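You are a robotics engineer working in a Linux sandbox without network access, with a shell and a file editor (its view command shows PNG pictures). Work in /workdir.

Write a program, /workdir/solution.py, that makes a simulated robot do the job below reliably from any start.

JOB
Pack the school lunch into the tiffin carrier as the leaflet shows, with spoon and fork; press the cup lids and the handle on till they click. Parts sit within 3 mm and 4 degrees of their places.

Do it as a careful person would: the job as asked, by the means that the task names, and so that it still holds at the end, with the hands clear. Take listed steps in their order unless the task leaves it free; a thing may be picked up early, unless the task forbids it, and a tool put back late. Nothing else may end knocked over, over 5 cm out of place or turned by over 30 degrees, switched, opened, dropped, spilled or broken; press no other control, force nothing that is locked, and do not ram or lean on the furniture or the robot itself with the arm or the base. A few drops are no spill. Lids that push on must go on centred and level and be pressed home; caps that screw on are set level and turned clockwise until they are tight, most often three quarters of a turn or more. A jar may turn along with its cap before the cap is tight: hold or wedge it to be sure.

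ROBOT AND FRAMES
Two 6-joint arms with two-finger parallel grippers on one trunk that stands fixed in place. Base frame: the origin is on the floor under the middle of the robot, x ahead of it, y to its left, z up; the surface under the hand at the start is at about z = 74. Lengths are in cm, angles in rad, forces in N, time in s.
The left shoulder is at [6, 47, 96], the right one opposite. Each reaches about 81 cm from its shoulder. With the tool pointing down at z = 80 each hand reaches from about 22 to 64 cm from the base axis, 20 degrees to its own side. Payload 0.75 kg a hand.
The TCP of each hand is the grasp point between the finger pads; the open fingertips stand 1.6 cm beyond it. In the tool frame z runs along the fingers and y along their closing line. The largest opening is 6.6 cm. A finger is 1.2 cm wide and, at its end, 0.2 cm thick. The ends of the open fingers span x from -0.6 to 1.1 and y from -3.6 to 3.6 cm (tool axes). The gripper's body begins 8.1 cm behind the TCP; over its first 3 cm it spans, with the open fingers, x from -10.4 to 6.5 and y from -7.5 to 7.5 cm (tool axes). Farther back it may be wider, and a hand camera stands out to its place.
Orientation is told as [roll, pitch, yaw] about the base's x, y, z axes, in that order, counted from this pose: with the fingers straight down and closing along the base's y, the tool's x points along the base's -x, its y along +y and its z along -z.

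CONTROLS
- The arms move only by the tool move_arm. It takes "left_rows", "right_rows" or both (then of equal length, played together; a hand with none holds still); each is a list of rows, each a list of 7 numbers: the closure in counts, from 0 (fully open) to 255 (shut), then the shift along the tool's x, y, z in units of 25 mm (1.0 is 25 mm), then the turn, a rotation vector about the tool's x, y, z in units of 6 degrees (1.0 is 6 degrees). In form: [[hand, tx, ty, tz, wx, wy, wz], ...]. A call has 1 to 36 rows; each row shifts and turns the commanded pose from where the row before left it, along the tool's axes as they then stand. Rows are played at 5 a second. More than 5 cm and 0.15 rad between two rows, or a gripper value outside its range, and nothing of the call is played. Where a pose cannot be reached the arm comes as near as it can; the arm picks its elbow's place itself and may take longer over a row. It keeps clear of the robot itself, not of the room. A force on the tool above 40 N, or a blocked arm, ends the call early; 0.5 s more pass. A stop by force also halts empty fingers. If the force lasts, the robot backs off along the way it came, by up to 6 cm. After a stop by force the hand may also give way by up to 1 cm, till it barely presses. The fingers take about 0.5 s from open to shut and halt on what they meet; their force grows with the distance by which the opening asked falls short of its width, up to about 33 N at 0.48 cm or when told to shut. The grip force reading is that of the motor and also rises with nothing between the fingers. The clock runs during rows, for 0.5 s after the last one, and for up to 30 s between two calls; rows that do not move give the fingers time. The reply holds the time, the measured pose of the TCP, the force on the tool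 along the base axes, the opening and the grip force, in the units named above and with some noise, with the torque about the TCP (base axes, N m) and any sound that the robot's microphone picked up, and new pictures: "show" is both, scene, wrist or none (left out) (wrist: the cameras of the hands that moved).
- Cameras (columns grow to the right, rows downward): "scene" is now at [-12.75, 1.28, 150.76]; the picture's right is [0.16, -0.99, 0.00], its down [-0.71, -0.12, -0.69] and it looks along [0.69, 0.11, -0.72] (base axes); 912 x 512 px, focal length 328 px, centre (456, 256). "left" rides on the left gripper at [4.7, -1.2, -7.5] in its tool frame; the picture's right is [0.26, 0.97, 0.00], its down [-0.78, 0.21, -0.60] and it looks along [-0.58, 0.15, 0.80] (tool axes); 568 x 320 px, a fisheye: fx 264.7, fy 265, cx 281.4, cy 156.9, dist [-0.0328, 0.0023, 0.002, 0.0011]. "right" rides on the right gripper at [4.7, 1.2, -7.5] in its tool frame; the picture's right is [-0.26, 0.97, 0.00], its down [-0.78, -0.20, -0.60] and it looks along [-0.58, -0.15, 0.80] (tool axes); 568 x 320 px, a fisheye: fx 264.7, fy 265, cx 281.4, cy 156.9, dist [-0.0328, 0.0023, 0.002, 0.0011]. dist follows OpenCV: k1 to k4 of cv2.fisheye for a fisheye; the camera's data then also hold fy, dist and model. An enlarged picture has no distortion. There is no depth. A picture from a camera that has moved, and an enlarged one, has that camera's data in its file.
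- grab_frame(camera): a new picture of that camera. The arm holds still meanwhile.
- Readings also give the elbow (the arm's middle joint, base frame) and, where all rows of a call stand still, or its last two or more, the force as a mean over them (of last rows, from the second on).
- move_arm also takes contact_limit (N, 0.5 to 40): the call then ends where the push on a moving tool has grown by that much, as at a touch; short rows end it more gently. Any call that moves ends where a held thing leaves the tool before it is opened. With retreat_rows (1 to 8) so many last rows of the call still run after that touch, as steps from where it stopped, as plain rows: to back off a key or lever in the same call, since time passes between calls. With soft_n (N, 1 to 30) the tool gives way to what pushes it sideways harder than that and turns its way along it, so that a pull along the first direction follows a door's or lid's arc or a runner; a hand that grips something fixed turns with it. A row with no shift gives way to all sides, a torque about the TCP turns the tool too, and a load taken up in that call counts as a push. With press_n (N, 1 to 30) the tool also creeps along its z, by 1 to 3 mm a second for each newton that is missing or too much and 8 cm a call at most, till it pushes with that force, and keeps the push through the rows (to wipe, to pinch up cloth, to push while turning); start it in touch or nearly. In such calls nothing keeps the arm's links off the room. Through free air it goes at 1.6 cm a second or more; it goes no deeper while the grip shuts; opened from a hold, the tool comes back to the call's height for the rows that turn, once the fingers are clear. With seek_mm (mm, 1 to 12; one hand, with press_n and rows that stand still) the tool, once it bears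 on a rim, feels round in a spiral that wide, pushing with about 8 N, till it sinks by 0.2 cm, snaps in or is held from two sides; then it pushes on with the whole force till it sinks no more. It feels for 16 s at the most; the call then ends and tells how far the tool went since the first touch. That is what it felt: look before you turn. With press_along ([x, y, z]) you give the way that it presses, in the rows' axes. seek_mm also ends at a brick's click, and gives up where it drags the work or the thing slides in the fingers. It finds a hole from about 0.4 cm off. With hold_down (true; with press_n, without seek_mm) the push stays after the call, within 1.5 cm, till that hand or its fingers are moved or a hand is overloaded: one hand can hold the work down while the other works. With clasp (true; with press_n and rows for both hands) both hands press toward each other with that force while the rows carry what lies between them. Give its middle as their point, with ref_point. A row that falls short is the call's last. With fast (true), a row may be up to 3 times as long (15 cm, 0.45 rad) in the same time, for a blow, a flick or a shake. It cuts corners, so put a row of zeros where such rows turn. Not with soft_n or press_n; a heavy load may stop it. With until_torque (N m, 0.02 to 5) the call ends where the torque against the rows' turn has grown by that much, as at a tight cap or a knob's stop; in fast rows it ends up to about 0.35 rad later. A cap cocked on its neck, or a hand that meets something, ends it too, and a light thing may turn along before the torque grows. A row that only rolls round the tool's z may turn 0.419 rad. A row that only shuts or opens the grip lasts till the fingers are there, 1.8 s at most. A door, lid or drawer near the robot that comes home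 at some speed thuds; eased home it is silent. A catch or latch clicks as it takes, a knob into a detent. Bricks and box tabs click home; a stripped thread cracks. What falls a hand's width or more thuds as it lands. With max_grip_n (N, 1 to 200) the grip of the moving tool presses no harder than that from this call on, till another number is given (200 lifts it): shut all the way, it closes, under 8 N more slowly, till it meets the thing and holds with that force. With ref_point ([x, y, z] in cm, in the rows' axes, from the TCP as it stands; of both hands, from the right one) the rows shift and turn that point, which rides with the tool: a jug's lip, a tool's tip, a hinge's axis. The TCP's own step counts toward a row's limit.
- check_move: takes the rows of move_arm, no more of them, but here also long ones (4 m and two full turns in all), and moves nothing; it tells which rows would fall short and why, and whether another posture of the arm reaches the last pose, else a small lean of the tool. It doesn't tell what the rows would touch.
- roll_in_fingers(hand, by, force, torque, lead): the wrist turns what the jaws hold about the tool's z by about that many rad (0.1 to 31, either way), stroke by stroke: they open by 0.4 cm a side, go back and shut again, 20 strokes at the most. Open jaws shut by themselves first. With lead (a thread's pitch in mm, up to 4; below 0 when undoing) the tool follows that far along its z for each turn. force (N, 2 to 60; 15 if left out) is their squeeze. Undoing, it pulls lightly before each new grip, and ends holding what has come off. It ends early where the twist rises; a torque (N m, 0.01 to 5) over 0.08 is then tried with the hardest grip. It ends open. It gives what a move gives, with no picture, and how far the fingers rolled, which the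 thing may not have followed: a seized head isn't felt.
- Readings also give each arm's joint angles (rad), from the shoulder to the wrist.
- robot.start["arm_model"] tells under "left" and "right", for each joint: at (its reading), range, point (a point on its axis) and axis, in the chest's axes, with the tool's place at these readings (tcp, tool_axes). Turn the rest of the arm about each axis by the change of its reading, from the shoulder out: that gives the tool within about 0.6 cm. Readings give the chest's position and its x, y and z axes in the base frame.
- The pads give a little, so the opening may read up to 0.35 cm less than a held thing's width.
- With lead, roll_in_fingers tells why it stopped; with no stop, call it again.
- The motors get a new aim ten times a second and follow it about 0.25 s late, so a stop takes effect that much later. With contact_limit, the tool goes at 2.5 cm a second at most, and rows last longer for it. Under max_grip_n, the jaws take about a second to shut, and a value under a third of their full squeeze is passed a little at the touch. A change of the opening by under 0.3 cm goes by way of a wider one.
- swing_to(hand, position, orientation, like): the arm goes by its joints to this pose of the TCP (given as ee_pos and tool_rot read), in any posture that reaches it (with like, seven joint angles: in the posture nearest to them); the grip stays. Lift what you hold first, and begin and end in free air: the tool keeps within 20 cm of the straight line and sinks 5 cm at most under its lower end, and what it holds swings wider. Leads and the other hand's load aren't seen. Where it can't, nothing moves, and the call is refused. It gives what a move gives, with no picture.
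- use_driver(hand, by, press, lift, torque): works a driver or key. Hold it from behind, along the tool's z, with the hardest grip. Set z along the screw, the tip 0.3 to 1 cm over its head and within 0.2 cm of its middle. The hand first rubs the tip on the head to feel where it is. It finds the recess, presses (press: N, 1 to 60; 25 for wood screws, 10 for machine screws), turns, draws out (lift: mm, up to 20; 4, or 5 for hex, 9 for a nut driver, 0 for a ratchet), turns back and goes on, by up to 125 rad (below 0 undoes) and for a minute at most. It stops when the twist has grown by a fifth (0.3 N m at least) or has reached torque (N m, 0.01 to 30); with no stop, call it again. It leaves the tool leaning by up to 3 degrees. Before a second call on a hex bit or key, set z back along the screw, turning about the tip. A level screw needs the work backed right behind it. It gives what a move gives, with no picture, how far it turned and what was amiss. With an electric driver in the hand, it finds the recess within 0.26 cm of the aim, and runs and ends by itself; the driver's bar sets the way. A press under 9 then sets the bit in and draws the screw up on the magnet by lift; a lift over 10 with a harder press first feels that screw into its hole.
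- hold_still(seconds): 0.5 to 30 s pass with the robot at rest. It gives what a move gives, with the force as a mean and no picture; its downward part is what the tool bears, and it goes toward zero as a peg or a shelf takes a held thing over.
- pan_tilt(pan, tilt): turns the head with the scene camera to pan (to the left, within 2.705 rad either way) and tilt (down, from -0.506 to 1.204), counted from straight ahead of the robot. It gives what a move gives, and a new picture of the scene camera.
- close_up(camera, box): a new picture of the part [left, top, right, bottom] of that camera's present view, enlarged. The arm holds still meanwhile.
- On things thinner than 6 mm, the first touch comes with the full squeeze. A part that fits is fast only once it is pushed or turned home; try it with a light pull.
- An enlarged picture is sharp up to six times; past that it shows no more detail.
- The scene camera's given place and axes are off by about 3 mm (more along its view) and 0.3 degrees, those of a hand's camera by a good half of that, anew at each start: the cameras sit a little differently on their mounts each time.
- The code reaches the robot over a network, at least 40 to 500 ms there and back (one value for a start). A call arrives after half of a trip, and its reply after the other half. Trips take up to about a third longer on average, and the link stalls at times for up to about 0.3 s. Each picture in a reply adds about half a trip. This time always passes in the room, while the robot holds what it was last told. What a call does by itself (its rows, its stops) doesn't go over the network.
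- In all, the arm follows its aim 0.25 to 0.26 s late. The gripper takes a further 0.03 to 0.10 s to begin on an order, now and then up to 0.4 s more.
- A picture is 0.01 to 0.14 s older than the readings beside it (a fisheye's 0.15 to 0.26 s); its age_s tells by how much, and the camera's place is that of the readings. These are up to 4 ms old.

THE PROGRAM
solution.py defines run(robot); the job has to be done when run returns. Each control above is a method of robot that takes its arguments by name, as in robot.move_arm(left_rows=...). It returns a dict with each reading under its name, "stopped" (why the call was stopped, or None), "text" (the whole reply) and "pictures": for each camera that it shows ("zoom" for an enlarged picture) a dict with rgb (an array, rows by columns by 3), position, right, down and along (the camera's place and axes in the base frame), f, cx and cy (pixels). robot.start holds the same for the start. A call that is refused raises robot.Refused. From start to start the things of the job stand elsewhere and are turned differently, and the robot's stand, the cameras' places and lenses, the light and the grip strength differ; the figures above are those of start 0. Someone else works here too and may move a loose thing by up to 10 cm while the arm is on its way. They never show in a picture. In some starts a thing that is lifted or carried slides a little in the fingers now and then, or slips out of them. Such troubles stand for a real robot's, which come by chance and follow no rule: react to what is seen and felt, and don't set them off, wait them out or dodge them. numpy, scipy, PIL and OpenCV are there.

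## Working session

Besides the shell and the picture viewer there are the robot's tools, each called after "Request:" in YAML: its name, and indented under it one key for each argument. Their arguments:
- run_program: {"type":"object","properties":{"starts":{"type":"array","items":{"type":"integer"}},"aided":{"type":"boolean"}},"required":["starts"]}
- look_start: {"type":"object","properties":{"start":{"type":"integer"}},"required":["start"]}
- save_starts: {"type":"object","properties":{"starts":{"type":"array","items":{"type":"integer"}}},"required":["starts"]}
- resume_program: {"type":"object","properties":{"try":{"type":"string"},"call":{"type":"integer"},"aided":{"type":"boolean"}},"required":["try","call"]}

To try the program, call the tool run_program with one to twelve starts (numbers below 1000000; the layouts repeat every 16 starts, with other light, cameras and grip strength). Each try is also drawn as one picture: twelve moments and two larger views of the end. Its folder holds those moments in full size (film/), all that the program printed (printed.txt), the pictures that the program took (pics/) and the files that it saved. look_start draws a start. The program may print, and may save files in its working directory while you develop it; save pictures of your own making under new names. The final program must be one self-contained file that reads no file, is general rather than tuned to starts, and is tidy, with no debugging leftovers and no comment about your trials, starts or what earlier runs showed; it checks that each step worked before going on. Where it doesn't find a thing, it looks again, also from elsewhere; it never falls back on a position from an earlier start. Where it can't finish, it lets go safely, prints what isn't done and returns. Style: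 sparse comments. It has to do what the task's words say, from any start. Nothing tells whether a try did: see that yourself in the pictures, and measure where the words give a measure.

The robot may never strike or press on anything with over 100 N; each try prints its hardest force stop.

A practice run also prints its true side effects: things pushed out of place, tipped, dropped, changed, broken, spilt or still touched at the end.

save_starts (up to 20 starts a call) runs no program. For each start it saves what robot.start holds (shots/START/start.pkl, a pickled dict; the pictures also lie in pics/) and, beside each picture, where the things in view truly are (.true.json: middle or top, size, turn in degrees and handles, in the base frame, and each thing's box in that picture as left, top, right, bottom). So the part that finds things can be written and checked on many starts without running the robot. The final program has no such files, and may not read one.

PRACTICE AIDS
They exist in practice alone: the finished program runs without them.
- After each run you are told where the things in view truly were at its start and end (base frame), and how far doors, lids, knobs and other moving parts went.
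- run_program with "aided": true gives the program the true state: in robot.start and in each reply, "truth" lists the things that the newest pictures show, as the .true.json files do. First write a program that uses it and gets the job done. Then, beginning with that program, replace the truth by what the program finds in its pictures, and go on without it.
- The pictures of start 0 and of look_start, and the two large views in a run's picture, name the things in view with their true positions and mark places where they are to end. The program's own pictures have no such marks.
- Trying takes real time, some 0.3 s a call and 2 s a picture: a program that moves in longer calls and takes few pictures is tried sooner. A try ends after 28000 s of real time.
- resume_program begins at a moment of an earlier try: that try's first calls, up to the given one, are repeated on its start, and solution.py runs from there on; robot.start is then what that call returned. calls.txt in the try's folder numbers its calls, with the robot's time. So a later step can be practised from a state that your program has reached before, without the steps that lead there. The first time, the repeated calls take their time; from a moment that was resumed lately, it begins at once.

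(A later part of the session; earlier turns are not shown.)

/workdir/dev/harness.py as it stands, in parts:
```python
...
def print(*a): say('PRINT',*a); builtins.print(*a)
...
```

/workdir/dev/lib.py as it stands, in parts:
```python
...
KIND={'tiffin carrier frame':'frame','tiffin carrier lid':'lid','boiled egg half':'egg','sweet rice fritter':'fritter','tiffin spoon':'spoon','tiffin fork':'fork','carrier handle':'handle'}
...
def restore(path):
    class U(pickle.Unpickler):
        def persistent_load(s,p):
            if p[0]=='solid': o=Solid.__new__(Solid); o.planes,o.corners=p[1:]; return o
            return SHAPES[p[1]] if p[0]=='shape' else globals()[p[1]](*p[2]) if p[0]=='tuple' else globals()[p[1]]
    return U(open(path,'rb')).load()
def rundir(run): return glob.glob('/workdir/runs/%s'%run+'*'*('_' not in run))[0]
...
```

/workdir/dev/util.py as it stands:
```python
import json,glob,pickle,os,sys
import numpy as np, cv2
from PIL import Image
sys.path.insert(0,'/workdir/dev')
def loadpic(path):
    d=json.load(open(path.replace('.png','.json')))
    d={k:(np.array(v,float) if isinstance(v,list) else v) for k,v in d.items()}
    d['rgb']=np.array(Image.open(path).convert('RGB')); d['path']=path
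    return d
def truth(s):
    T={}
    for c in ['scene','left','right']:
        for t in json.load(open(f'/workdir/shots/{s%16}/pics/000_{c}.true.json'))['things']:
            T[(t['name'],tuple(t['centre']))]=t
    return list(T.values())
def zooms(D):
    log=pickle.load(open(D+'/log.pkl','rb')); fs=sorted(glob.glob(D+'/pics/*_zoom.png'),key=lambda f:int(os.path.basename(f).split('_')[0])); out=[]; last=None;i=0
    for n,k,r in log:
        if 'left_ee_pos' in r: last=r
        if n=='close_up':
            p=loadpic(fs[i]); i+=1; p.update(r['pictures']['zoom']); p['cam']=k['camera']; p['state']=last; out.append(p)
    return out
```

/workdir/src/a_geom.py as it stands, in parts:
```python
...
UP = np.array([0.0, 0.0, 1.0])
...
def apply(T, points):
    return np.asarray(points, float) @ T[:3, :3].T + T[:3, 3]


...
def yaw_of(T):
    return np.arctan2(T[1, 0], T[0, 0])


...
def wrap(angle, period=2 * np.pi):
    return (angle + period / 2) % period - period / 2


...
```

Request:
run_program:
  starts: [0,5,8]
  aided: true

```text
start 0: the program ran to its end; ended at 471 s after 278 calls; force stops 0; side effects: none; picture: runs/020_start0/film.png
truly, at the start (base frame, cm): tiffin carrier frame middle [52.9, 22.5, 83.8], turned -90.0 degrees; noodle tin middle [58.3, 38.6, 76.8], turned 89.0 degrees; plain tin middle [59.6, 55.2, 76.8], turned 147.0 degrees; divided tin middle [57.4, 5.4, 76.8], turned 107.0 degrees; tiffin carrier lid middle [52.3, -9.4, 75.4], turned 86.0 degrees; boiled egg half middle [42.3, 47.2, 75.3], turned -154.0 degrees; boiled egg half middle [42.4, 39.2, 75.3], turned 56.0 degrees; sweet rice fritter middle [40.0, 62.6, 75.4], turned 105.0 degrees; sweet rice fritter middle [41.2, 20.4, 75.4], turned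 0.0 degrees; sweet rice fritter middle [46.5, 58.2, 75.4], turned -89.0 degrees; sweet rice fritter middle [30.4, 59.8, 75.4], turned -15.0 degrees; stew cup middle [42.8, 11.4, 75.5], turned 167.0 degrees; sauce cup middle [45.2, 4.6, 75.5], turned 92.0 degrees; tiffin spoon middle [31.1, -9.3, 81.1], turned -105.0 degrees; tiffin fork middle [37.3, -11.0, 81.1], turned -105.0 degrees; carrier handle middle [33.8, 23.4, 76.4], turned -90.0 degrees
truly, at the end (base frame, cm): tiffin carrier frame middle [52.9, 22.5, 83.8], turned -90.0 degrees; noodle tin middle [53.0, 22.4, 77.2], turned 168.0 degrees; plain tin middle [53.0, 22.4, 82.2], turned 70.0 degrees; divided tin middle [53.0, 22.4, 87.2], turned 89.0 degrees; tiffin carrier lid middle [53.1, 22.4, 90.8], turned 126.0 degrees; boiled egg half middle [42.3, 47.2, 75.3], turned -154.0 degrees; boiled egg half middle [42.4, 39.2, 75.3], turned 56.0 degrees; sweet rice fritter middle [40.0, 62.6, 75.4], turned 105.0 degrees; sweet rice fritter middle [40.6, 20.3, 75.4], turned 1.0 degrees; sweet rice fritter middle [46.5, 58.2, 75.4], turned -89.0 degrees; sweet rice fritter middle [30.4, 59.8, 75.4], turned -15.0 degrees; stew cup middle [42.8, 11.4, 75.5], turned 167.0 degrees; sauce cup middle [45.2, 4.6, 75.5], turned 92.0 degrees; tiffin spoon middle [53.0, 30.1, 89.0], turned -97.0 degrees; tiffin fork middle [52.8, 15.0, 89.0], turned -91.0 degrees; carrier handle middle [52.9, 22.5, 94.7], turned 90.0 degrees
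left: []

start 5: the program ran to its end; ended at 431 s after 251 calls; force stops 0; side effects: none; picture: runs/020_start5/film.png
truly, at the start (base frame, cm): tiffin carrier frame middle [57.6, 27.2, 83.8], turned 175.0 degrees; noodle tin middle [57.9, 43.6, 76.8], turned -84.0 degrees; plain tin middle [60.1, 59.5, 76.8], turned 1.0 degrees; divided tin middle [55.6, 11.2, 76.8], turned 114.0 degrees; tiffin carrier lid middle [52.7, -4.5, 75.4], turned 95.0 degrees; boiled egg half middle [36.4, 58.3, 75.3], turned -5.0 degrees; boiled egg half middle [39.3, 51.2, 75.3], turned 98.0 degrees; sweet rice fritter middle [29.2, 57.5, 75.6], turned 84.0 degrees; sweet rice fritter middle [34.2, 27.4, 75.4], turned -70.0 degrees; sweet rice fritter middle [31.5, 35.3, 75.4], turned -62.0 degrees; sweet rice fritter middle [48.1, 42.5, 75.4], turned 95.0 degrees; stew cup middle [40.9, 18.9, 75.5], turned 89.0 degrees; sauce cup middle [43.6, 6.5, 75.5], turned 90.0 degrees; tiffin spoon middle [35.7, -2.4, 81.1], turned -104.0 degrees; tiffin fork middle [41.9, -4.0, 81.1], turned -104.0 degrees; carrier handle middle [43.2, 30.6, 76.4], turned -63.0 degrees
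truly, at the end (base frame, cm): tiffin carrier frame middle [57.3, 27.9, 83.8], turned 166.0 degrees; noodle tin middle [57.2, 27.8, 77.2], turned -107.0 degrees; plain tin middle [57.3, 27.9, 82.2], turned -53.0 degrees; divided tin middle [57.4, 27.9, 87.2], turned 167.0 degrees; tiffin carrier lid middle [57.4, 27.8, 90.8], turned 81.0 degrees; boiled egg half middle [36.4, 58.3, 75.3], turned -5.0 degrees; boiled egg half middle [39.3, 51.2, 75.3], turned 98.0 degrees; sweet rice fritter middle [29.2, 57.5, 75.6], turned 84.0 degrees; sweet rice fritter middle [34.2, 27.4, 75.4], turned -70.0 degrees; sweet rice fritter middle [31.5, 35.3, 75.4], turned -62.0 degrees; sweet rice fritter middle [48.1, 42.5, 75.4], turned 95.0 degrees; stew cup middle [40.9, 18.9, 75.5], turned 89.0 degrees; sauce cup middle [43.6, 6.5, 75.5], turned 90.0 degrees; tiffin spoon middle [49.7, 29.9, 89.0], turned -19.0 degrees; tiffin fork middle [64.7, 26.0, 89.0], turned -18.0 degrees; carrier handle middle [57.3, 27.9, 94.7], turned -14.0 degrees
Trying again: the spoon can't be brought to where it should go.
left: []

start 8: the program ran to its end; ended at 487 s after 282 calls; force stops 0; side effects: none; picture: runs/020_start8/film.png
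truly, at the start (base frame, cm): tiffin carrier frame middle [50.7, 22.1, 83.8], turned 6.0 degrees; noodle tin middle [57.1, 39.4, 76.8], turned 97.0 degrees; plain tin middle [56.1, 54.3, 76.8], turned 96.0 degrees; divided tin middle [61.2, 6.7, 76.8], turned 101.0 degrees; tiffin carrier lid middle [52.7, -9.2, 75.4], turned 89.0 degrees; boiled egg half middle [37.7, 27.0, 75.0], turned 108.0 degrees; boiled egg half middle [35.8, 36.7, 75.3], turned 130.0 degrees; sweet rice fritter middle [41.4, 60.2, 75.4], turned -141.0 degrees; sweet rice fritter middle [46.9, 38.8, 75.4], turned -102.0 degrees; sweet rice fritter middle [33.7, 45.7, 75.8], turned 143.0 degrees; sweet rice fritter middle [30.7, 28.9, 75.4], turned 103.0 degrees; stew cup middle [44.4, 8.5, 75.5], turned 98.0 degrees; sauce cup middle [34.5, -14.8, 75.5], turned 72.0 degrees; tiffin spoon middle [35.6, -8.0, 81.1], turned -91.0 degrees; tiffin fork middle [42.0, -8.1, 81.1], turned -91.0 degrees; carrier handle middle [33.5, 19.2, 76.4], turned -9.0 degrees
truly, at the end (base frame, cm): tiffin carrier frame middle [50.3, 22.2, 83.8], turned 6.0 degrees; noodle tin middle [50.4, 22.2, 77.2], turned 93.0 degrees; plain tin middle [50.5, 22.2, 82.2], turned 74.0 degrees; divided tin middle [50.5, 22.2, 87.2], turned -174.0 degrees; tiffin carrier lid middle [50.5, 22.2, 90.8], turned 85.0 degrees; boiled egg half middle [37.7, 27.0, 75.0], turned 108.0 degrees; boiled egg half middle [35.8, 36.7, 75.3], turned 130.0 degrees; sweet rice fritter middle [41.4, 60.2, 75.4], turned -141.0 degrees; sweet rice fritter middle [46.9, 38.8, 75.4], turned -102.0 degrees; sweet rice fritter middle [33.7, 45.7, 75.8], turned 143.0 degrees; sweet rice fritter middle [30.7, 28.9, 75.4], turned 103.0 degrees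; stew cup middle [44.4, 8.5, 75.5], turned 98.0 degrees; sauce cup middle [34.5, -14.8, 75.5], turned 72.0 degrees; tiffin spoon middle [42.5, 21.5, 89.0], turned 6.0 degrees; tiffin fork middle [58.0, 22.9, 89.0], turned -174.0 degrees; carrier handle middle [50.3, 22.2, 94.7], turned -174.0 degrees
left: []
```

```bash
cd /workdir; sed -n '/PLACED divided/,$p' runs/020_start0/log.txt | cut -c1-250
```

```text
 113  213.4 PLACED divided tin True try 1
 113  213.4 TRUTH frame [52.9, 22.5, 83.8] yaw -90.0 tilt 0.0 mine [52.67 22.08] -90.4 | divided tin [0.2 0.1] z[10.4 16. ] yaw -180 tilt 0 | plain tin [0.1 0.1] z[ 5.4 11. ] yaw 160 tilt 0 | noodle tin [0.1 0. ] z[0.4 6. ] yaw -102 tilt 0
 113  213.4 CHECKPOINT 113 done 3 cpu 57 19:29 MB 497
 114  247.3 TAKE right lid [52.04 -9.97 74.01] lean 15 w 2.6/4.4
 118  253.0   fit f0118 cam [-0.13 -0.15 0.28 | 0.0 -0.0 -0.0]
 119  255.6   move z6.5 [0.00 0.16 0.01 | 0.1 0.2 -0.1] F [0.4, -0.2, 2.7]
 121  255.6   fit f0121 cam [-0.02 -0.03 0.08 | 0.0 -0.0 -0.0] lid 0.75/161 [-0.00 -0.03 -0.03 | -0.0 -0.0 -0.0]
 121  255.6   settle True 0 [-0.04 0.13 0.05 | 0.1 0.2 -0.1]
 122  258.1   move z3.4 [-0.02 0.10 0.12 | 0.1 0.1 0.2] F [-7.2, -6.3, 1.9]
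 122  258.1   settle True 0 [-0.02 0.10 0.12 | 0.1 0.1 0.2]
 123  259.7   shut 2.51 33.1
 124  261.9   move z9.9 [0.05 -0.03 0.69 | 0.2 -0.3 -0.4] F [0.3, 0.6, -4.0]
 126  261.9   fit f0126 cam [0.03 0.02 0.02 | -0.0 0.0 0.0] lid 0.81/108 [-0.02 0.04 -0.01 | 0.1 -0.7 -0.0]
 126  261.9   grip off [-0.01 0.02 -0.15 | -0.0 -0.6 -0.2] gap 2.51
 126  261.9 PUT lid [50. -7. 74.] way [0.17 0.   0.  ]
 129  264.2   fit f0129 cam [-0.14 -0.06 0.08 | 0.0 -0.2 -0.1]
 131  264.2   fit f0131 cam [0.10 0.01 0.02 | -0.0 0.1 0.0] lid 0.81/113 [0.00 0.02 0.10 | 0.8 -0.1 -0.2]
 133  268.0   settle True 2 [-0.06 -0.02 0.04 | 0.2 0.4 -0.0]
 134  272.1   move z3.0 [-0.27 -0.13 -0.60 | -0.4 0.7 -0.0] F [-0.4, 0.9, 5.5]
 134  272.1   lower True (0, 0)
 136  275.4   move z6.1 [-0.09 -0.02 0.16 | -0.1 0.2 -0.1] F [9.6, 9.0, -3.3]
 137  279.7 TRUTH frame [52.9, 22.5, 83.8] yaw -90.0 tilt 0.0 mine [52.71 22.08] -90.0 | divided tin [0.2 0.1] z[10.4 16. ] yaw -180 tilt 0 | plain tin [0.1 0.1] z[ 5.4 11. ] yaw 160 tilt 0 | noodle tin [0.1 0. ] z[0.4 6. ] yaw -102 tilt 0
 137  279.7 CHECKPOINT 137 done 3 cpu 92 19:32 MB 497
 137  279.7 TAKE left lid [50. -7. 74.] lean 40 w 2.6/4.4
 141  288.6   fit f0141 cam [-0.04 -0.33 -0.03 | 0.4 0.0 0.0] fritter 0.28/60 [0.14 0.07 0.04 | -0.0 0.0 -0.0]
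 141  288.6 FIND fritter False [46.2  57.84 74.18] -> [46.2  57.84 74.18]
 142  293.1   move z5.7 [-0.20 -0.25 0.21 | -0.3 -0.1 0.0] F [-4.5, 5.1, 3.2]
 144  293.1   fit f0144 cam [0.03 0.12 0.22 | -0.0 0.1 0.1] lid 0.64/114 [0.31 0.03 -0.00 | -0.0 0.0 -0.0]
 145  294.6   settle True 1 [-0.09 -0.01 0.22 | 0.2 -0.1 0.4]
 146  296.7   move z3.3 [-0.10 0.01 -0.09 | -0.0 0.0 0.3] F [-5.0, 5.7, 2.4]
 146  296.7   settle True 0 [-0.10 0.01 -0.09 | -0.0 0.0 0.3]
 147  298.3   shut 2.54 32.4
 148  300.7   move z9.8 [0.06 0.08 0.41 | -0.2 -0.0 0.0] F [4.1, -5.9, -6.0]
 150  300.7   fit f0150 cam [-0.02 0.05 0.05 | -0.1 -0.0 -0.0] lid 0.73/88 [-0.08 -0.07 0.05 | -0.3 0.7 0.3]
 150  300.7   grip off [0.17 -0.06 0.04 | -0.2 1.0 0.4] gap 2.54
 150  300.7 PUT lid [52.63 21.97 89.39] way [2.27 5.   0.  ]
 153  307.9   fit f0153 cam [-0.01 -0.02 0.02 | 0.0 -0.0 -0.1] lid 0.75/92 [-0.14 -0.01 0.24 | 0.1 0.0 -0.1] frame 0.80/256 [-0.02 0.03 0.00 | -0.0 0.0 0.0] divided tin 0.69/225 [0.09 0.09 0.00 | -0.0 -0.0 -0.4]
 154  309.6   settle True 1 [-0.07 0.00 0.03 | 0.5 -0.2 0.4]
 155  312.1   move z20.1 [-0.07 0.08 0.05 | 0.2 0.2 0.1] F [8.0, -5.2, -2.0]
 156  313.0   settle True 1 [-0.06 0.04 0.05 | 0.1 0.1 0.1]
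 156  313.0   settle True 0 [-0.06 0.04 -0.20 | 0.1 0.1 0.1]
 158  313.0   fit f0158 cam [0.10 -0.02 -0.04 | -0.0 -0.0 -0.1] lid 0.75/89 [0.07 0.05 0.04 | -0.3 1.0 0.3] frame 0.80/280 [-0.01 0.01 0.00 | -0.0 0.0 0.1] divided tin 0.86/101 [-0.08 -0.14 -0.00 | 0.0 -0.0 0.5]
 159  314.7   settle True 1 [0.01 0.03 -0.11 | 0.2 -1.0 0.2]
 160  316.7   move z18.7 [-0.21 0.09 -0.68 | 0.1 0.7 0.3] F [-1.1, 0.5, 8.4]
 161  317.9   move z19.9 [-0.03 0.12 -0.01 | -0.3 0.3 0.2] F [-0.2, 0.1, -5.2]
 161  317.9   lower False (0, 0)
 161  317.9   settle True 0 [-0.04 0.10 -0.01 | -0.3 0.3 0.2]
 163  317.9   fit f0163 cam [0.02 -0.02 -0.00 | -0.0 -0.1 -0.1] lid 0.77/83 [0.01 -0.00 0.10 | 0.0 0.4 -0.0] frame 0.81/278 [0.01 0.01 0.00 | -0.0 0.0 0.1] divided tin 0.81/78 [0.13 -0.01 0.00 | 0.0 -0.0 0.0]
 165  320.7   settle True 2 [0.05 -0.03 0.01 | -0.5 -0.3 -0.3]
 166  322.5   move z18.7 [-0.18 0.07 -0.44 | -0.3 0.4 0.2] F [-2.3, 0.2, 7.4]
 166  322.5   lower True (0, 0)
 168  325.7   move z21.1 [-0.12 0.08 -0.23 | 0.1 0.5 0.0] F [7.0, -3.3, -1.8]
 170  325.7   fit f0170 cam [0.03 -0.04 -0.01 | -0.0 -0.0 -0.0] frame 0.82/347 [0.01 0.00 0.00 | -0.0 0.0 -0.1] divided tin 0.83/65 [0.04 0.10 0.00 | -0.0 0.0 0.0] lid 0.70/108 [-0.05 0.05 0.21 | -1.8 -1.0 -0.0]
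 170  325.7   error lid [ 0.05 -0.1   0.21] aside 0.15 h 0.21 lean 2.0 yaw 0.0
 174  331.4   fit f0174 cam [0.00 -0.14 0.07 | -0.1 -0.1 0.1] frame 0.78/423 [0.00 0.01 0.00 | -0.0 0.0 -0.0] divided tin 0.67/84 [0.20 0.02 0.00 | -0.0 -0.0 0.0] lid 0.86/199 [0.13 -0.11 0.12 | -1.2 -1.3 -0.0]
 174  331.4   error lid [ 0.06 -0.04  0.12] aside 0.10 h 0.12 lean 1.8 yaw 0.0
 174  331.4 PLACED lid True try 2
 174  331.4 TRUTH frame [52.9, 22.5, 83.8] yaw -90.0 tilt 0.0 mine [52.67 22.08] -90.2 | lid [0.1 0.2] z[15.4 18.2] yaw -144 tilt 0 | divided tin [0.1 0.2] z[10.4 16. ] yaw 179 tilt 0 | plain tin [0.1 0.1] z[ 5.4 11. ] yaw 160 tilt 0 | noodle tin [0.
 174  331.4 CHECKPOINT 174 done 4 cpu 103 19:33 MB 497
 175  331.4 FIND fritter True [46.2  57.84 74.18] -> [46.28 57.92 74.08]
 175  331.4 TAKE left handle [33.47 23.03 74.  ] lean 0 w 1.6/3.4
 179  339.4   fit f0179 cam [0.03 -0.09 -0.04 | 0.1 -0.0 0.0]
 181  339.4   fit f0181 cam [0.01 -0.07 -0.08 | 0.1 -0.0 -0.0] handle 0.96/245 [-0.01 0.03 -0.01 | 0.0 -0.0 -0.0]
 182  342.4   settle True 1 [-0.02 -0.06 -0.04 | 0.1 0.3 0.3]
 183  344.3   move z4.8 [0.15 -0.01 0.05 | 0.3 -0.1 -0.1] F [0.5, -0.8, 2.6]
 184  345.3   settle True 1 [-0.04 0.09 0.09 | 0.4 0.5 0.2]
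 185  346.9   shut 1.45 32.5
 186  349.1   move z11.3 [0.05 0.12 -0.11 | -0.0 0.1 -0.3] F [0.5, 0.5, -4.8]
 188  349.1   fit f0188 cam [-0.03 -0.03 0.03 | -0.0 0.1 0.0] handle 0.99/148 [0.01 -0.04 0.02 | 0.6 -0.1 -0.0]
 188  349.1   grip off [0.06 0.02 -0.12 | 1.2 0.3 -0.2] gap 1.45
 188  349.1 PUT handle [52.63 22.07 92.19] way [0. 0. 0.]
 191  358.0   fit f0191 cam [-0.06 0.03 -0.06 | -0.0 -0.0 0.0] handle 0.95/183 [0.14 -0.03 -0.05 | 0.5 -0.1 0.1] frame 0.83/227 [-0.02 0.04 0.00 | -0.0 0.0 -0.4]
 192  359.6   settle True 1 [-0.09 -0.08 -0.03 | 0.1 0.4 -0.2]
 193  360.8   move z24.7 [0.03 -0.02 0.18 | 0.1 -0.2 0.0] F [1.4, 0.3, 2.2]
 193  360.8   settle True 0 [0.05 -0.01 0.18 | 0.1 -0.2 0.0]
 195  360.8   fit f0195 cam [-0.04 0.03 -0.06 | -0.0 -0.0 0.0] handle 0.92/192 [0.00 -0.02 -0.00 | 0.2 0.1 -0.0] frame 0.86/217 [-0.01 0.00 0.00 | -0.0 0.0 0.0]
 197  363.4   settle True 2 [0.01 -0.01 -0.04 | 0.3 0.3 -0.1]
 198  365.4   move z23.6 [0.05 -0.02 0.20 | 0.0 0.1 -0.1] F [2.7, -0.5, 2.0]
 200  365.4   fit f0200 cam [-0.03 0.05 -0.08 | -0.0 -0.0 -0.0] handle 0.89/188 [-0.02 -0.03 -0.03 | 0.1 0.2 0.1] frame 0.80/226 [0.00 0.00 0.00 | -0.0 0.0 0.0]
 200  365.4   error handle [-0.02 -0.    0.44] aside 0.03 h 0.44 lean 0.4 yaw -0.0
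 201  367.6 REPLY move_arm None heard: snap
 201  367.6   move z22.8 [-0.06 -0.04 -0.37 | 0.1 0.5 -0.1] F [4.2, -1.3, 8.7]
 201  367.6   lower True (0, 0)
 202  369.0   shut 1.44 32.4
 205  372.9   move z26.0 [0.16 -0.07 -0.01 | -0.3 -0.2 0.1] F [-14.3, 5.5, -4.6]
 207  372.9   fit f0207 cam [0.08 -0.10 -0.06 | 0.1 0.1 -0.0] frame 0.80/246 [0.01 0.00 0.00 | -0.0 0.0 -0.0] handle 0.91/207 [-0.02 0.08 0.13 | 0.5 0.4 0.4]
 207  372.9   error handle [-0.03  0.08  0.13] aside 0.06 h 0.13 lean 0.6 yaw 0.4
 207  372.9 PLACED handle True try 1
 207  372.9 TRUTH frame [52.9, 22.5, 83.8] yaw -90.0 tilt 0.0 mine [52.68 22.08] -90.3 | handle [0. 0.] z[18.3 23.1] yaw -180 tilt 0 | lid [0.1 0.2] z[15.4 18.2] yaw -144 tilt 0 | divided tin [0.1 0.1] z[10.4 16. ] yaw 179 tilt 0 | plain tin [0.1 0.1
 207  372.9 CHECKPOINT 207 done 5 cpu 109 19:35 MB 497
 207  372.9 TAKE left spoon [30.52 -9.49 74.51] lean 30 w 2.8/4.6
 212  384.3   fit f0212 cam [0.01 -0.11 0.09 | 0.0 -0.1 -0.0]
 213  386.6   move z15.2 [-0.02 0.07 0.18 | 0.2 0.0 0.2] F [3.8, -5.0, -2.8]
 215  386.6   fit f0215 cam [0.12 -0.10 -0.09 | 0.1 0.1 0.0] spoon 0.67/304 [0.15 -0.13 0.04 | -0.2 -0.7 3.4]
 217  389.1   settle True 2 [0.10 0.07 0.04 | -0.2 -0.4 0.4]
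 218  391.0   move z12.4 [0.05 -0.06 0.08 | -0.0 -0.3 0.0] F [-5.7, 11.3, 1.0]
 218  391.0   settle True 0 [0.05 -0.06 0.08 | -0.0 -0.3 0.0]
 219  392.6   shut 2.59 33.1
 220  394.8   move z18.9 [0.06 0.05 -0.06 | 0.1 -0.1 -0.3] F [1.7, -3.1, -4.9]
 222  394.8   fit f0222 cam [-0.06 -0.05 -0.05 | 0.0 -0.0 0.0] spoon 0.66/147 [-0.17 0.07 0.04 | -0.0 -0.0 -0.6]
 222  394.8   grip off [-0.23 0.17 -0.01 | 0.1 -0.2 -0.7] gap 2.59
 222  394.8 PUT spoon [52.77 29.81 82.49] way [3.14 0.   0.  ]
 225  403.5   fit f0225 cam [0.04 -0.10 -0.09 | 0.1 0.0 -0.0] spoon 0.63/167 [0.22 -0.14 -0.13 | -0.3 0.2 1.0] frame 0.80/230 [0.12 -0.14 0.00 | 0.0 0.0 -0.5]
 226  405.4   move z25.9 [0.07 -0.06 0.17 | 0.0 -0.3 0.2] F [-9.2, 1.4, -2.0]
 227  406.4   settle True 1 [0.02 -0.02 -0.09 | 0.1 0.0 -0.1]
 228  407.6   move z25.5 [-0.02 -0.05 0.14 | -0.0 -0.2 0.1] F [1.3, 0.4, 2.2]
 228  407.6   settle True 0 [0.02 -0.05 0.14 | -0.0 -0.2 0.1]
 230  407.6   fit f0230 cam [0.01 -0.01 -0.03 | 0.0 0.0 -0.1] spoon 0.61/171 [0.02 -0.06 0.01 | -0.2 0.0 0.7] frame 0.79/227 [0.01 -0.02 0.00 | -0.0 0.0 0.0]
 236  414.1   settle False 6 [0.06 0.06 0.00 | 0.3 0.2 -0.1]
 237  416.1   move z24.2 [0.05 0.00 0.21 | 0.2 -0.1 0.2] F [-2.5, -0.3, 0.9]
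 239  416.1   fit f0239 cam [-0.03 0.04 -0.04 | -0.0 0.1 -0.1] spoon 0.62/161 [-0.14 0.06 0.12 | 0.8 1.9 0.5] frame 0.80/251 [0.01 -0.02 0.00 | -0.0 0.0 -0.1]
 239  416.1   error spoon [-0.18 -0.09  3.86] aside 0.03 h 3.85 lean 1.8 yaw -1.0
 240  419.7   move z20.0 [-0.03 0.07 -0.30 | 0.4 0.1 0.2] F [-0.9, -0.2, 5.1]
 240  419.7   lower True (0, 0)
 242  422.7   move z22.7 [-0.17 -0.05 -0.06 | 0.1 -0.1 -0.2] F [1.0, 0.1, -4.2]
 244  422.7   fit f0244 cam [0.00 0.11 0.09 | -0.1 -0.1 0.0] frame 0.77/336 [0.00 0.02 0.00 | -0.0 0.0 0.2] spoon 0.67/132 [0.18 -0.11 0.14 | 0.0 -1.3 -6.6]
 244  422.7   error spoon [-0.18  0.12  0.14] aside 0.12 h 0.14 lean 1.3 yaw -6.9
 244  422.7 PLACED spoon True try 1
 244  422.7 TRUTH frame [52.9, 22.5, 83.8] yaw -90.0 tilt 0.0 mine [52.64 22.07] -90.1 | handle [0. 0.] z[18.3 23.1] yaw -180 tilt 0 | lid [0.1 0.2] z[15.4 18.2] yaw -144 tilt 0 | spoon [-7.7  0.1] z[ 8.5 21.5] yaw -7 tilt 1 | divided tin [0.1 0.1] z
 244  422.7 CHECKPOINT 244 done 6 cpu 115 19:36 MB 497
 244  422.7 TAKE left fork [ 36.91 -11.35  74.51] lean 45 w 0.2/2.0
 248  433.0   fit f0248 cam [-0.05 -0.15 -0.07 | 0.0 -0.1 -0.2] egg 0.06/70 [0.34 0.00 0.20 | 0.0 -0.1 -0.5] cup lid 0.24/50 [0.06 0.05 -0.00 | -0.0 0.0 -0.0] tray 0.29/35 [0.11 0.43 0.00 | 0.0 0.0 -0.9]
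 248  433.0 FIND egg False [42.38 47.11 74.09] -> [42.38 47.11 74.09]
 248  433.0 FIND cup lid False [31.3  -0.52 74.  ] -> [31.3  -0.52 74.  ]
 249  437.1   move z15.5 [0.10 -0.09 0.27 | 0.0 0.2 0.1] F [-4.1, 13.6, 1.2]
 251  437.1   fit f0251 cam [-0.01 -0.00 -0.02 | 0.0 -0.0 -0.0] fork 0.97/58 [0.03 -0.04 -0.00 | 0.9 -0.3 -3.4]
 253  439.5   settle True 2 [0.00 -0.06 0.03 | 0.4 0.1 -0.1]
 254  441.5   move z13.3 [0.02 -0.13 0.40 | 0.1 0.2 -0.0] F [-5.8, 14.7, 0.8]
 255  442.5   settle True 1 [-0.04 -0.04 -0.09 | 0.1 0.3 -0.0]
 256  444.1   shut 0.19 32.8
 257  446.3   move z19.8 [0.24 0.01 1.03 | -0.6 -0.2 0.3] F [-1.1, 6.9, -1.0]
 259  446.3   fit f0259 cam [-0.03 -0.01 -0.02 | 0.0 -0.0 0.0] fork 0.89/56 [-0.03 0.06 0.03 | 0.2 -0.4 -0.2]
 259  446.3   grip off [0.11 0.07 -0.02 | -0.4 0.4 -0.7] gap 0.19
 259  446.3 PUT fork [52.6  14.47 82.49] way [3.14 0.   0.  ]
 262  450.6   fit f0262 cam [0.01 -0.00 -0.02 | 0.0 0.0 0.0] fork 0.91/80 [-0.00 0.02 0.01 | -0.0 -0.0 0.1] frame 0.73/257 [-0.01 -0.00 0.00 | -0.0 0.0 0.3]
 263  452.5   move z27.1 [-0.03 0.09 0.20 | 0.3 -0.2 -0.2] F [-0.7, 0.5, 1.2]
 264  453.5   settle True 1 [0.02 -0.10 -0.12 | -0.3 -0.0 0.1]
 265  454.7   move z26.7 [-0.12 0.16 -0.06 | 0.1 0.1 0.0] F [1.2, -0.8, 3.4]
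 266  455.7   settle True 1 [0.03 0.04 0.11 | -0.2 -0.3 -0.0]
 268  455.7   fit f0268 cam [0.01 -0.00 -0.01 | 0.0 0.0 0.0] fork 0.89/80 [-0.02 0.02 0.02 | -0.1 -0.2 -0.2] frame 0.70/258 [-0.00 -0.01 0.00 | -0.0 0.0 -0.0]
 268  455.7   settle True 0 [-0.05 0.04 0.11 | -0.1 -0.1 -0.2]
 269  458.3   move z25.4 [-0.24 -0.12 -0.03 | -0.1 0.4 -0.2] F [1.2, -0.2, 3.3]
 271  458.3   fit f0271 cam [-0.04 -0.00 0.04 | 0.0 -0.0 0.0] fork 0.88/68 [-0.03 -0.03 0.03 | -0.0 -0.1 -0.1] frame 0.71/270 [0.01 -0.01 0.00 | 0.0 0.0 0.0]
 271  458.3   error fork [-0.11  0.41  4.14] aside 0.37 h 4.14 lean 0.5 yaw 0.3
 272  462.1   move z21.1 [-0.28 -0.15 -0.23 | 0.2 0.5 -0.2] F [1.7, -1.1, 5.3]
 272  462.1   lower True (0, 0)
 274  465.2   move z23.3 [-0.04 -0.16 0.06 | -0.1 -0.0 -0.1] F [4.7, -4.7, -2.4]
 276  465.2   fit f0276 cam [0.01 -0.01 -0.06 | 0.0 0.0 -0.0] frame 0.69/273 [-0.01 0.02 0.00 | -0.0 0.0 -0.2] fork 0.78/73 [-0.08 -0.07 0.00 | 0.4 1.5 6.1]
 276  465.2   error fork [0.09 0.07 0.  ] aside 0.14 h -0.00 lean 1.5 yaw 6.3
 276  465.2 PLACED fork True try 1
 276  465.2 TRUTH frame [52.9, 22.5, 83.8] yaw -90.0 tilt 0.0 mine [52.66 22.07] -90.3 | handle [0. 0.] z[18.3 23.1] yaw -180 tilt 0 | lid [0.1 0.2] z[15.4 18.2] yaw -144 tilt 0 | spoon [-7.6  0.1] z[ 8.5 21.5] yaw -7 tilt 0 | fork [ 7.5 -0.1] z[ 8.5
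 276  465.2 CHECKPOINT 276 done 7 cpu 121 19:37 MB 497
 277  470.3 PRINT left: []
 278  470.3 TRUTH frame [52.9, 22.5, 83.8] yaw -90.0 tilt 0.0 mine [52.66 22.07] -90.3 | handle [0. 0.] z[18.3 23.1] yaw -180 tilt 0 | lid [0.1 0.2] z[15.4 18.2] yaw -144 tilt 0 | spoon [-7.6  0.1] z[ 8.5 21.5] yaw -7 tilt 0 | fork [ 7.5 -0.1] z[ 8.5
```

View /workdir/runs/020_start0/film.png

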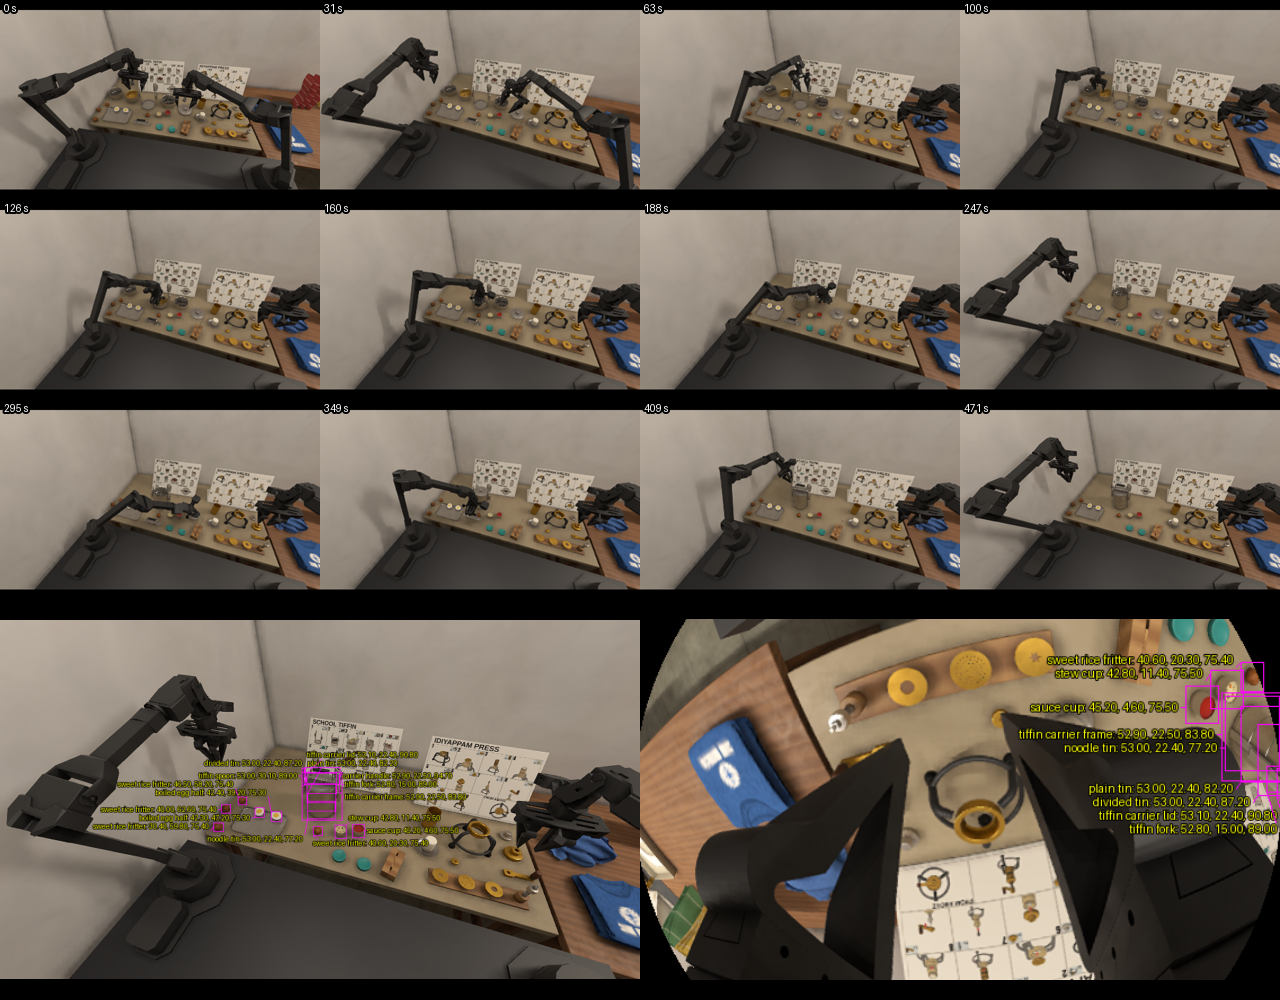

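```bash
cd /workdir; for s in 5 8; do sed -n '/PLACED handle/,$p' runs/020_start$s/log.txt | grep -E "TAKE|PUT|lower|error|PRINT|PLACED|shut|REPLY" | cut -c1-200; done; grep -h "wall" runs/020_*/log.txt | cut -c1-500; cat > dev/t45.py <<'E'
from lib import *
def trace(run,kinds=('spoon','fork')):
    for f in sorted(glob.glob(rundir(run)+'/f*.pkl')):
        d=restore(f)
        if len(d['groups'])>6: continue
        T={KIND.get(t['name'],t['name']):t for t in d['truth']}
        for g in d['groups']:
            t=g.things[0]
            if t.kind in kinds and t.kind in T:
                fr=T.get('frame'); a=T[t.kind]
                print(f[-9:-4],t.kind,'true yaw %.0f tilt %.0f'%(np.degrees(wrap(np.radians(a['yaw']),np.pi)),a['tilt']),a['centre'],'mine before %.1f'%np.degrees(wrap(yaw_of(t.pose),np.pi)),apply(t.pose,UP*6.5),'frame',fr and (fr['yaw'],fr['centre'][:2]))
if __name__=='__main__':
    for r in sys.argv[1:]: print(r); trace(r)
E
cd dev; python3 t45.py 020_start0 020_start5 020_start8
```

```text
 180  316.2 PLACED handle True try 1
 180  316.2 TAKE left spoon [35.54 -2.85 74.55] lean 15 w 2.8/4.6
 189  334.4   shut 2.64 28.8
 192  336.7 PUT spoon [50.53 27.43 82.5 ] way [0. 0. 0.]
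 195  343.3 PRINT Trying again: the spoon can't be brought to where it should go.
 196  343.3 PUT spoon [50.03 29.22 82.5 ] way [3.14 0.   0.  ]
 212  369.3   error spoon [-0.03  0.04  4.21] aside 0.04 h 4.21 lean 0.1 yaw 0.3
 213  373.8   lower True (0, 0)
 217  377.3   error spoon [-0.13  0.13  0.08] aside 0.13 h 0.08 lean 0.5 yaw -5.5
 217  377.3 PLACED spoon True try 2
 217  377.3 TAKE left fork [41.78 -4.02 74.54] lean 30 w 2.2/4.0
 230  398.5   shut 2.06 28.4
 233  400.9 PUT fork [65.11 25.72 82.5 ] way [3.14 0.   0.  ]
 244  415.5   error fork [0.45 0.   4.4 ] aside 0.30 h 4.40 lean 1.4 yaw -0.3
 245  419.9   lower True (0, 0)
 249  423.4   error fork [-0.13 -0.02  0.  ] aside 0.19 h -0.00 lean 2.8 yaw -3.4
 249  423.4 PLACED fork True try 1
 250  430.1 PRINT left: []
 218  389.4 PLACED handle True try 1
 218  389.4 TAKE left spoon [34.61 -7.91 74.49] lean 30 w 2.8/4.6
 227  403.6   shut 2.67 32.8
 230  405.8 PUT spoon [42.28 21.27 82.49] way [3.14 0.   0.  ]
 245  424.3   error spoon [-0.08 -0.01  3.93] aside 0.07 h 3.93 lean 0.1 yaw 0.7
 246  428.2   lower True (0, 0)
 250  431.3   error spoon [-0.    0.01  0.05] aside 0.12 h 0.05 lean 1.1 yaw 0.1
 250  431.3 PLACED spoon True try 1
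 250  431.3 TAKE left fork [41.33 -7.88 74.54] lean 45 w 0.2/2.0
 260  450.4   shut 0.2 33.4
 263  452.7 PUT fork [57.32 22.55 82.49] way [0. 0. 0.]
 275  473.9   error fork [ 0.06 -0.01  4.01] aside 0.07 h 4.01 lean 0.2 yaw 0.1
 276  477.9   lower True (0, 0)
 280  481.2   error fork [-0.17 -0.21  0.  ] aside 0.17 h 0.00 lean 1.6 yaw -0.9
 280  481.2 PLACED fork True try 1
 281  487.2 PRINT left: []
  27   76.4 wall 64.4 frame(52.6,22.1,-90) noodle tin(58.2,38.2,-0) divided tin(57.1,4.9,19) plain tin(59.5,55.0,-0) lid(52.0,-10.0,0) stand(33.8,-10.5,74) handle(33.4,23.0,90) egg(42.1,46.9,26) egg(42.2,38.9,56) fritter(40.8,20.1,-0) fritter(39.9,62.4,0) fritter(30.1,59.6,-0) fritter(46.3,58.0,-0) sauce cup(44.9,4.1,-0) stew cup(42.4,11.0,-0) cup lid(32.0,8.9,0) cup lid(31.3,-0.5,-0) tray(37.5,44.8,90) spoon(30.7,-9.6,73) fork(36.9,-11.4,75)
  27   80.1 wall 69.2 frame(57.7,26.7,-5) noodle tin(58.2,43.1,-0) divided tin(55.7,10.7,25) plain tin(60.5,59.1,-0) lid(52.7,-5.1,0) stand(38.8,-3.4,76) handle(43.3,30.2,116) egg(36.6,58.0,173) egg(39.5,50.9,97) fritter(34.3,26.9,-0) fritter(31.6,34.9,-0) fritter(48.3,42.1,0) fritter(29.4,57.2,0) sauce cup(43.7,6.0,-0) stew cup(40.9,18.5,0) cup lid(32.5,19.2,-0) cup lid(32.5,9.2,0) tray(37.8,49.7,-90) spoon(35.7,-2.8,73) fork(41.9,-4.2,79)
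  27   77.6 wall 64.4 frame(50.2,21.8,6) noodle tin(56.8,39.3,-0) divided tin(60.7,6.3,13) plain tin(55.8,54.1,-0) lid(52.1,-9.6,0) stand(38.2,-8.3,89) handle(32.9,19.0,171) egg(37.2,26.7,107) egg(35.3,36.5,129) fritter(46.5,38.6,0) fritter(41.0,60.1,0) fritter(30.2,28.7,0) fritter(33.3,45.5,0) sauce cup(33.6,-15.1,0) stew cup(43.9,8.3,-0) cup lid(35.7,8.2,-0) cup lid(36.4,0.5,0) tray(41.0,41.5,6) spoon(35.0,-8.0,91) fork(41.3,-8.2,87)
020_start0
f0215 spoon true yaw 75 tilt 2 [31.1, -9.3, 81.1] mine before 78.9 [30.6  -9.79 81.02] frame (-90.0, [52.9, 22.5])
f0222 spoon true yaw 75 tilt 2 [31.1, -9.5, 88.0] mine before 82.6 [30.66 -9.78 87.67] frame (-90.0, [52.9, 22.5])
f0225 spoon true yaw 82 tilt 2 [52.8, 30.4, 95.1] mine before -89.9 [52.67 29.69 95.16] frame (-90.0, [52.9, 22.5])
f0230 spoon true yaw 82 tilt 1 [53.0, 30.2, 94.1] mine before 89.6 [52.71 29.74 94.2 ] frame (-90.0, [52.9, 22.5])
f0239 spoon true yaw 82 tilt 1 [52.9, 30.2, 92.8] mine before 89.6 [52.62 29.66 92.89] frame (-90.0, [52.9, 22.5])
f0244 spoon true yaw 83 tilt 1 [53.0, 30.2, 89.0] mine before 89.7 [52.67 29.67 88.99] frame (-90.0, [52.9, 22.5])
f0251 fork true yaw 75 tilt 2 [37.3, -11.0, 81.1] mine before 79.3 [ 36.92 -11.62  81.  ] frame (-90.0, [52.9, 22.5])
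f0259 fork true yaw 76 tilt 3 [36.9, -11.0, 86.5] mine before 76.4 [ 36.56 -11.55  86.41] frame (-90.0, [52.9, 22.5])
f0262 fork true yaw 89 tilt 1 [52.8, 15.0, 95.4] mine before 89.5 [53.   14.57 95.3 ] frame (-90.0, [52.9, 22.5])
f0268 fork true yaw -90 tilt 0 [52.5, 14.8, 94.3] mine before 89.9 [52.65 14.42 94.24] frame (-90.0, [52.9, 22.5])
f0271 fork true yaw -90 tilt 1 [52.7, 14.9, 93.1] mine before -89.9 [52.92 14.61 93.13] frame (-90.0, [52.9, 22.5])
f0276 fork true yaw 89 tilt 0 [52.8, 15.0, 89.0] mine before 89.9 [52.62 14.47 88.99] frame (-90.0, [52.9, 22.5])
020_start5
f0186 spoon true yaw 76 tilt 2 [35.7, -2.4, 81.1] mine before 75.7 [35.54 -3.01 81.08] frame (175.0, [57.6, 27.2])
f0192 spoon true yaw 75 tilt 3 [35.6, -2.2, 87.4] mine before 75.2 [35.42 -2.83 87.34] frame (175.0, [57.6, 27.2])
f0195 spoon true yaw -6 tilt 1 [50.7, 27.6, 95.0] mine before -4.9 [50.58 27.12 95.05] frame (166.0, [57.3, 27.9])
f0199 spoon true yaw -19 tilt 2 [49.7, 29.9, 94.9] mine before -15.5 [50.   29.3  94.97] frame (166.0, [57.3, 27.9])
f0206 spoon true yaw -18 tilt 1 [49.8, 29.8, 94.1] mine before -13.9 [50.12 29.28 94.26] frame (166.0, [57.3, 27.9])
f0212 spoon true yaw -18 tilt 1 [49.7, 29.8, 93.0] mine before -13.7 [50.12 29.29 93.2 ] frame (166.0, [57.3, 27.9])
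f0217 spoon true yaw -19 tilt 1 [49.7, 29.8, 89.0] mine before -13.9 [50.05 29.27 89.  ] frame (166.0, [57.3, 27.9])
f0224 fork true yaw 75 tilt 2 [41.6, -3.8, 81.1] mine before 76.5 [41.58 -4.36 81.03] frame (166.0, [57.3, 27.9])
f0233 fork true yaw 75 tilt 2 [41.7, -4.0, 87.7] mine before 78.9 [41.64 -4.5  87.61] frame (166.0, [57.3, 27.9])
f0236 fork true yaw -18 tilt 1 [64.8, 26.2, 94.2] mine before -13.6 [65.25 25.67 94.2 ] frame (166.0, [57.3, 27.9])
f0240 fork true yaw -19 tilt 1 [64.5, 26.1, 94.1] mine before -13.9 [64.86 25.61 94.12] frame (166.0, [57.3, 27.9])
f0244 fork true yaw -19 tilt 1 [64.6, 26.0, 93.4] mine before -14.3 [65.05 25.51 93.39] frame (166.0, [57.3, 27.9])
f0249 fork true yaw -18 tilt 1 [64.7, 26.0, 89.0] mine before -14.0 [64.79 25.6  89.  ] frame (166.0, [57.3, 27.9])
020_start8
f0224 spoon true yaw 89 tilt 2 [35.6, -8.0, 81.1] mine before 89.1 [34.92 -8.4  81.01] frame (6.0, [50.3, 22.2])
f0230 spoon true yaw 89 tilt 3 [35.7, -8.0, 87.4] mine before 88.3 [34.92 -8.17 87.3 ] frame (6.0, [50.3, 22.2])
f0233 spoon true yaw 6 tilt 3 [42.7, 21.3, 95.1] mine before 4.8 [42.4  21.07 95.07] frame (6.0, [50.3, 22.2])
f0239 spoon true yaw 6 tilt 2 [42.5, 21.5, 94.4] mine before 5.5 [42.23 21.26 94.34] frame (6.0, [50.3, 22.2])
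f0245 spoon true yaw 6 tilt 2 [42.5, 21.5, 92.9] mine before 5.8 [42.22 21.24 92.93] frame (6.0, [50.3, 22.2])
f0250 spoon true yaw 6 tilt 2 [42.5, 21.5, 89.0] mine before 5.4 [42.31 21.26 88.99] frame (6.0, [50.3, 22.2])
f0257 fork true yaw -90 tilt 2 [42.1, -8.2, 81.1] mine before 78.7 [41.35 -8.42 81.02] frame (6.0, [50.3, 22.2])
f0263 fork true yaw 81 tilt 5 [42.2, -8.1, 87.8] mine before 81.2 [41.36 -8.51 87.56] frame (6.0, [50.3, 22.2])
f0267 fork true yaw 5 tilt 0 [58.0, 22.8, 95.1] mine before 4.9 [57.34 22.64 94.98] frame (6.0, [50.3, 22.2])
f0271 fork true yaw 5 tilt 0 [58.0, 23.0, 94.5] mine before 5.4 [57.37 22.63 94.35] frame (6.0, [50.3, 22.2])
f0275 fork true yaw 5 tilt 0 [58.0, 23.0, 93.1] mine before 5.5 [57.38 22.6  93.  ] frame (6.0, [50.3, 22.2])
f0280 fork true yaw 6 tilt 1 [58.0, 22.9, 89.0] mine before 5.5 [57.31 22.61 88.99] frame (6.0, [50.3, 22.2])
```

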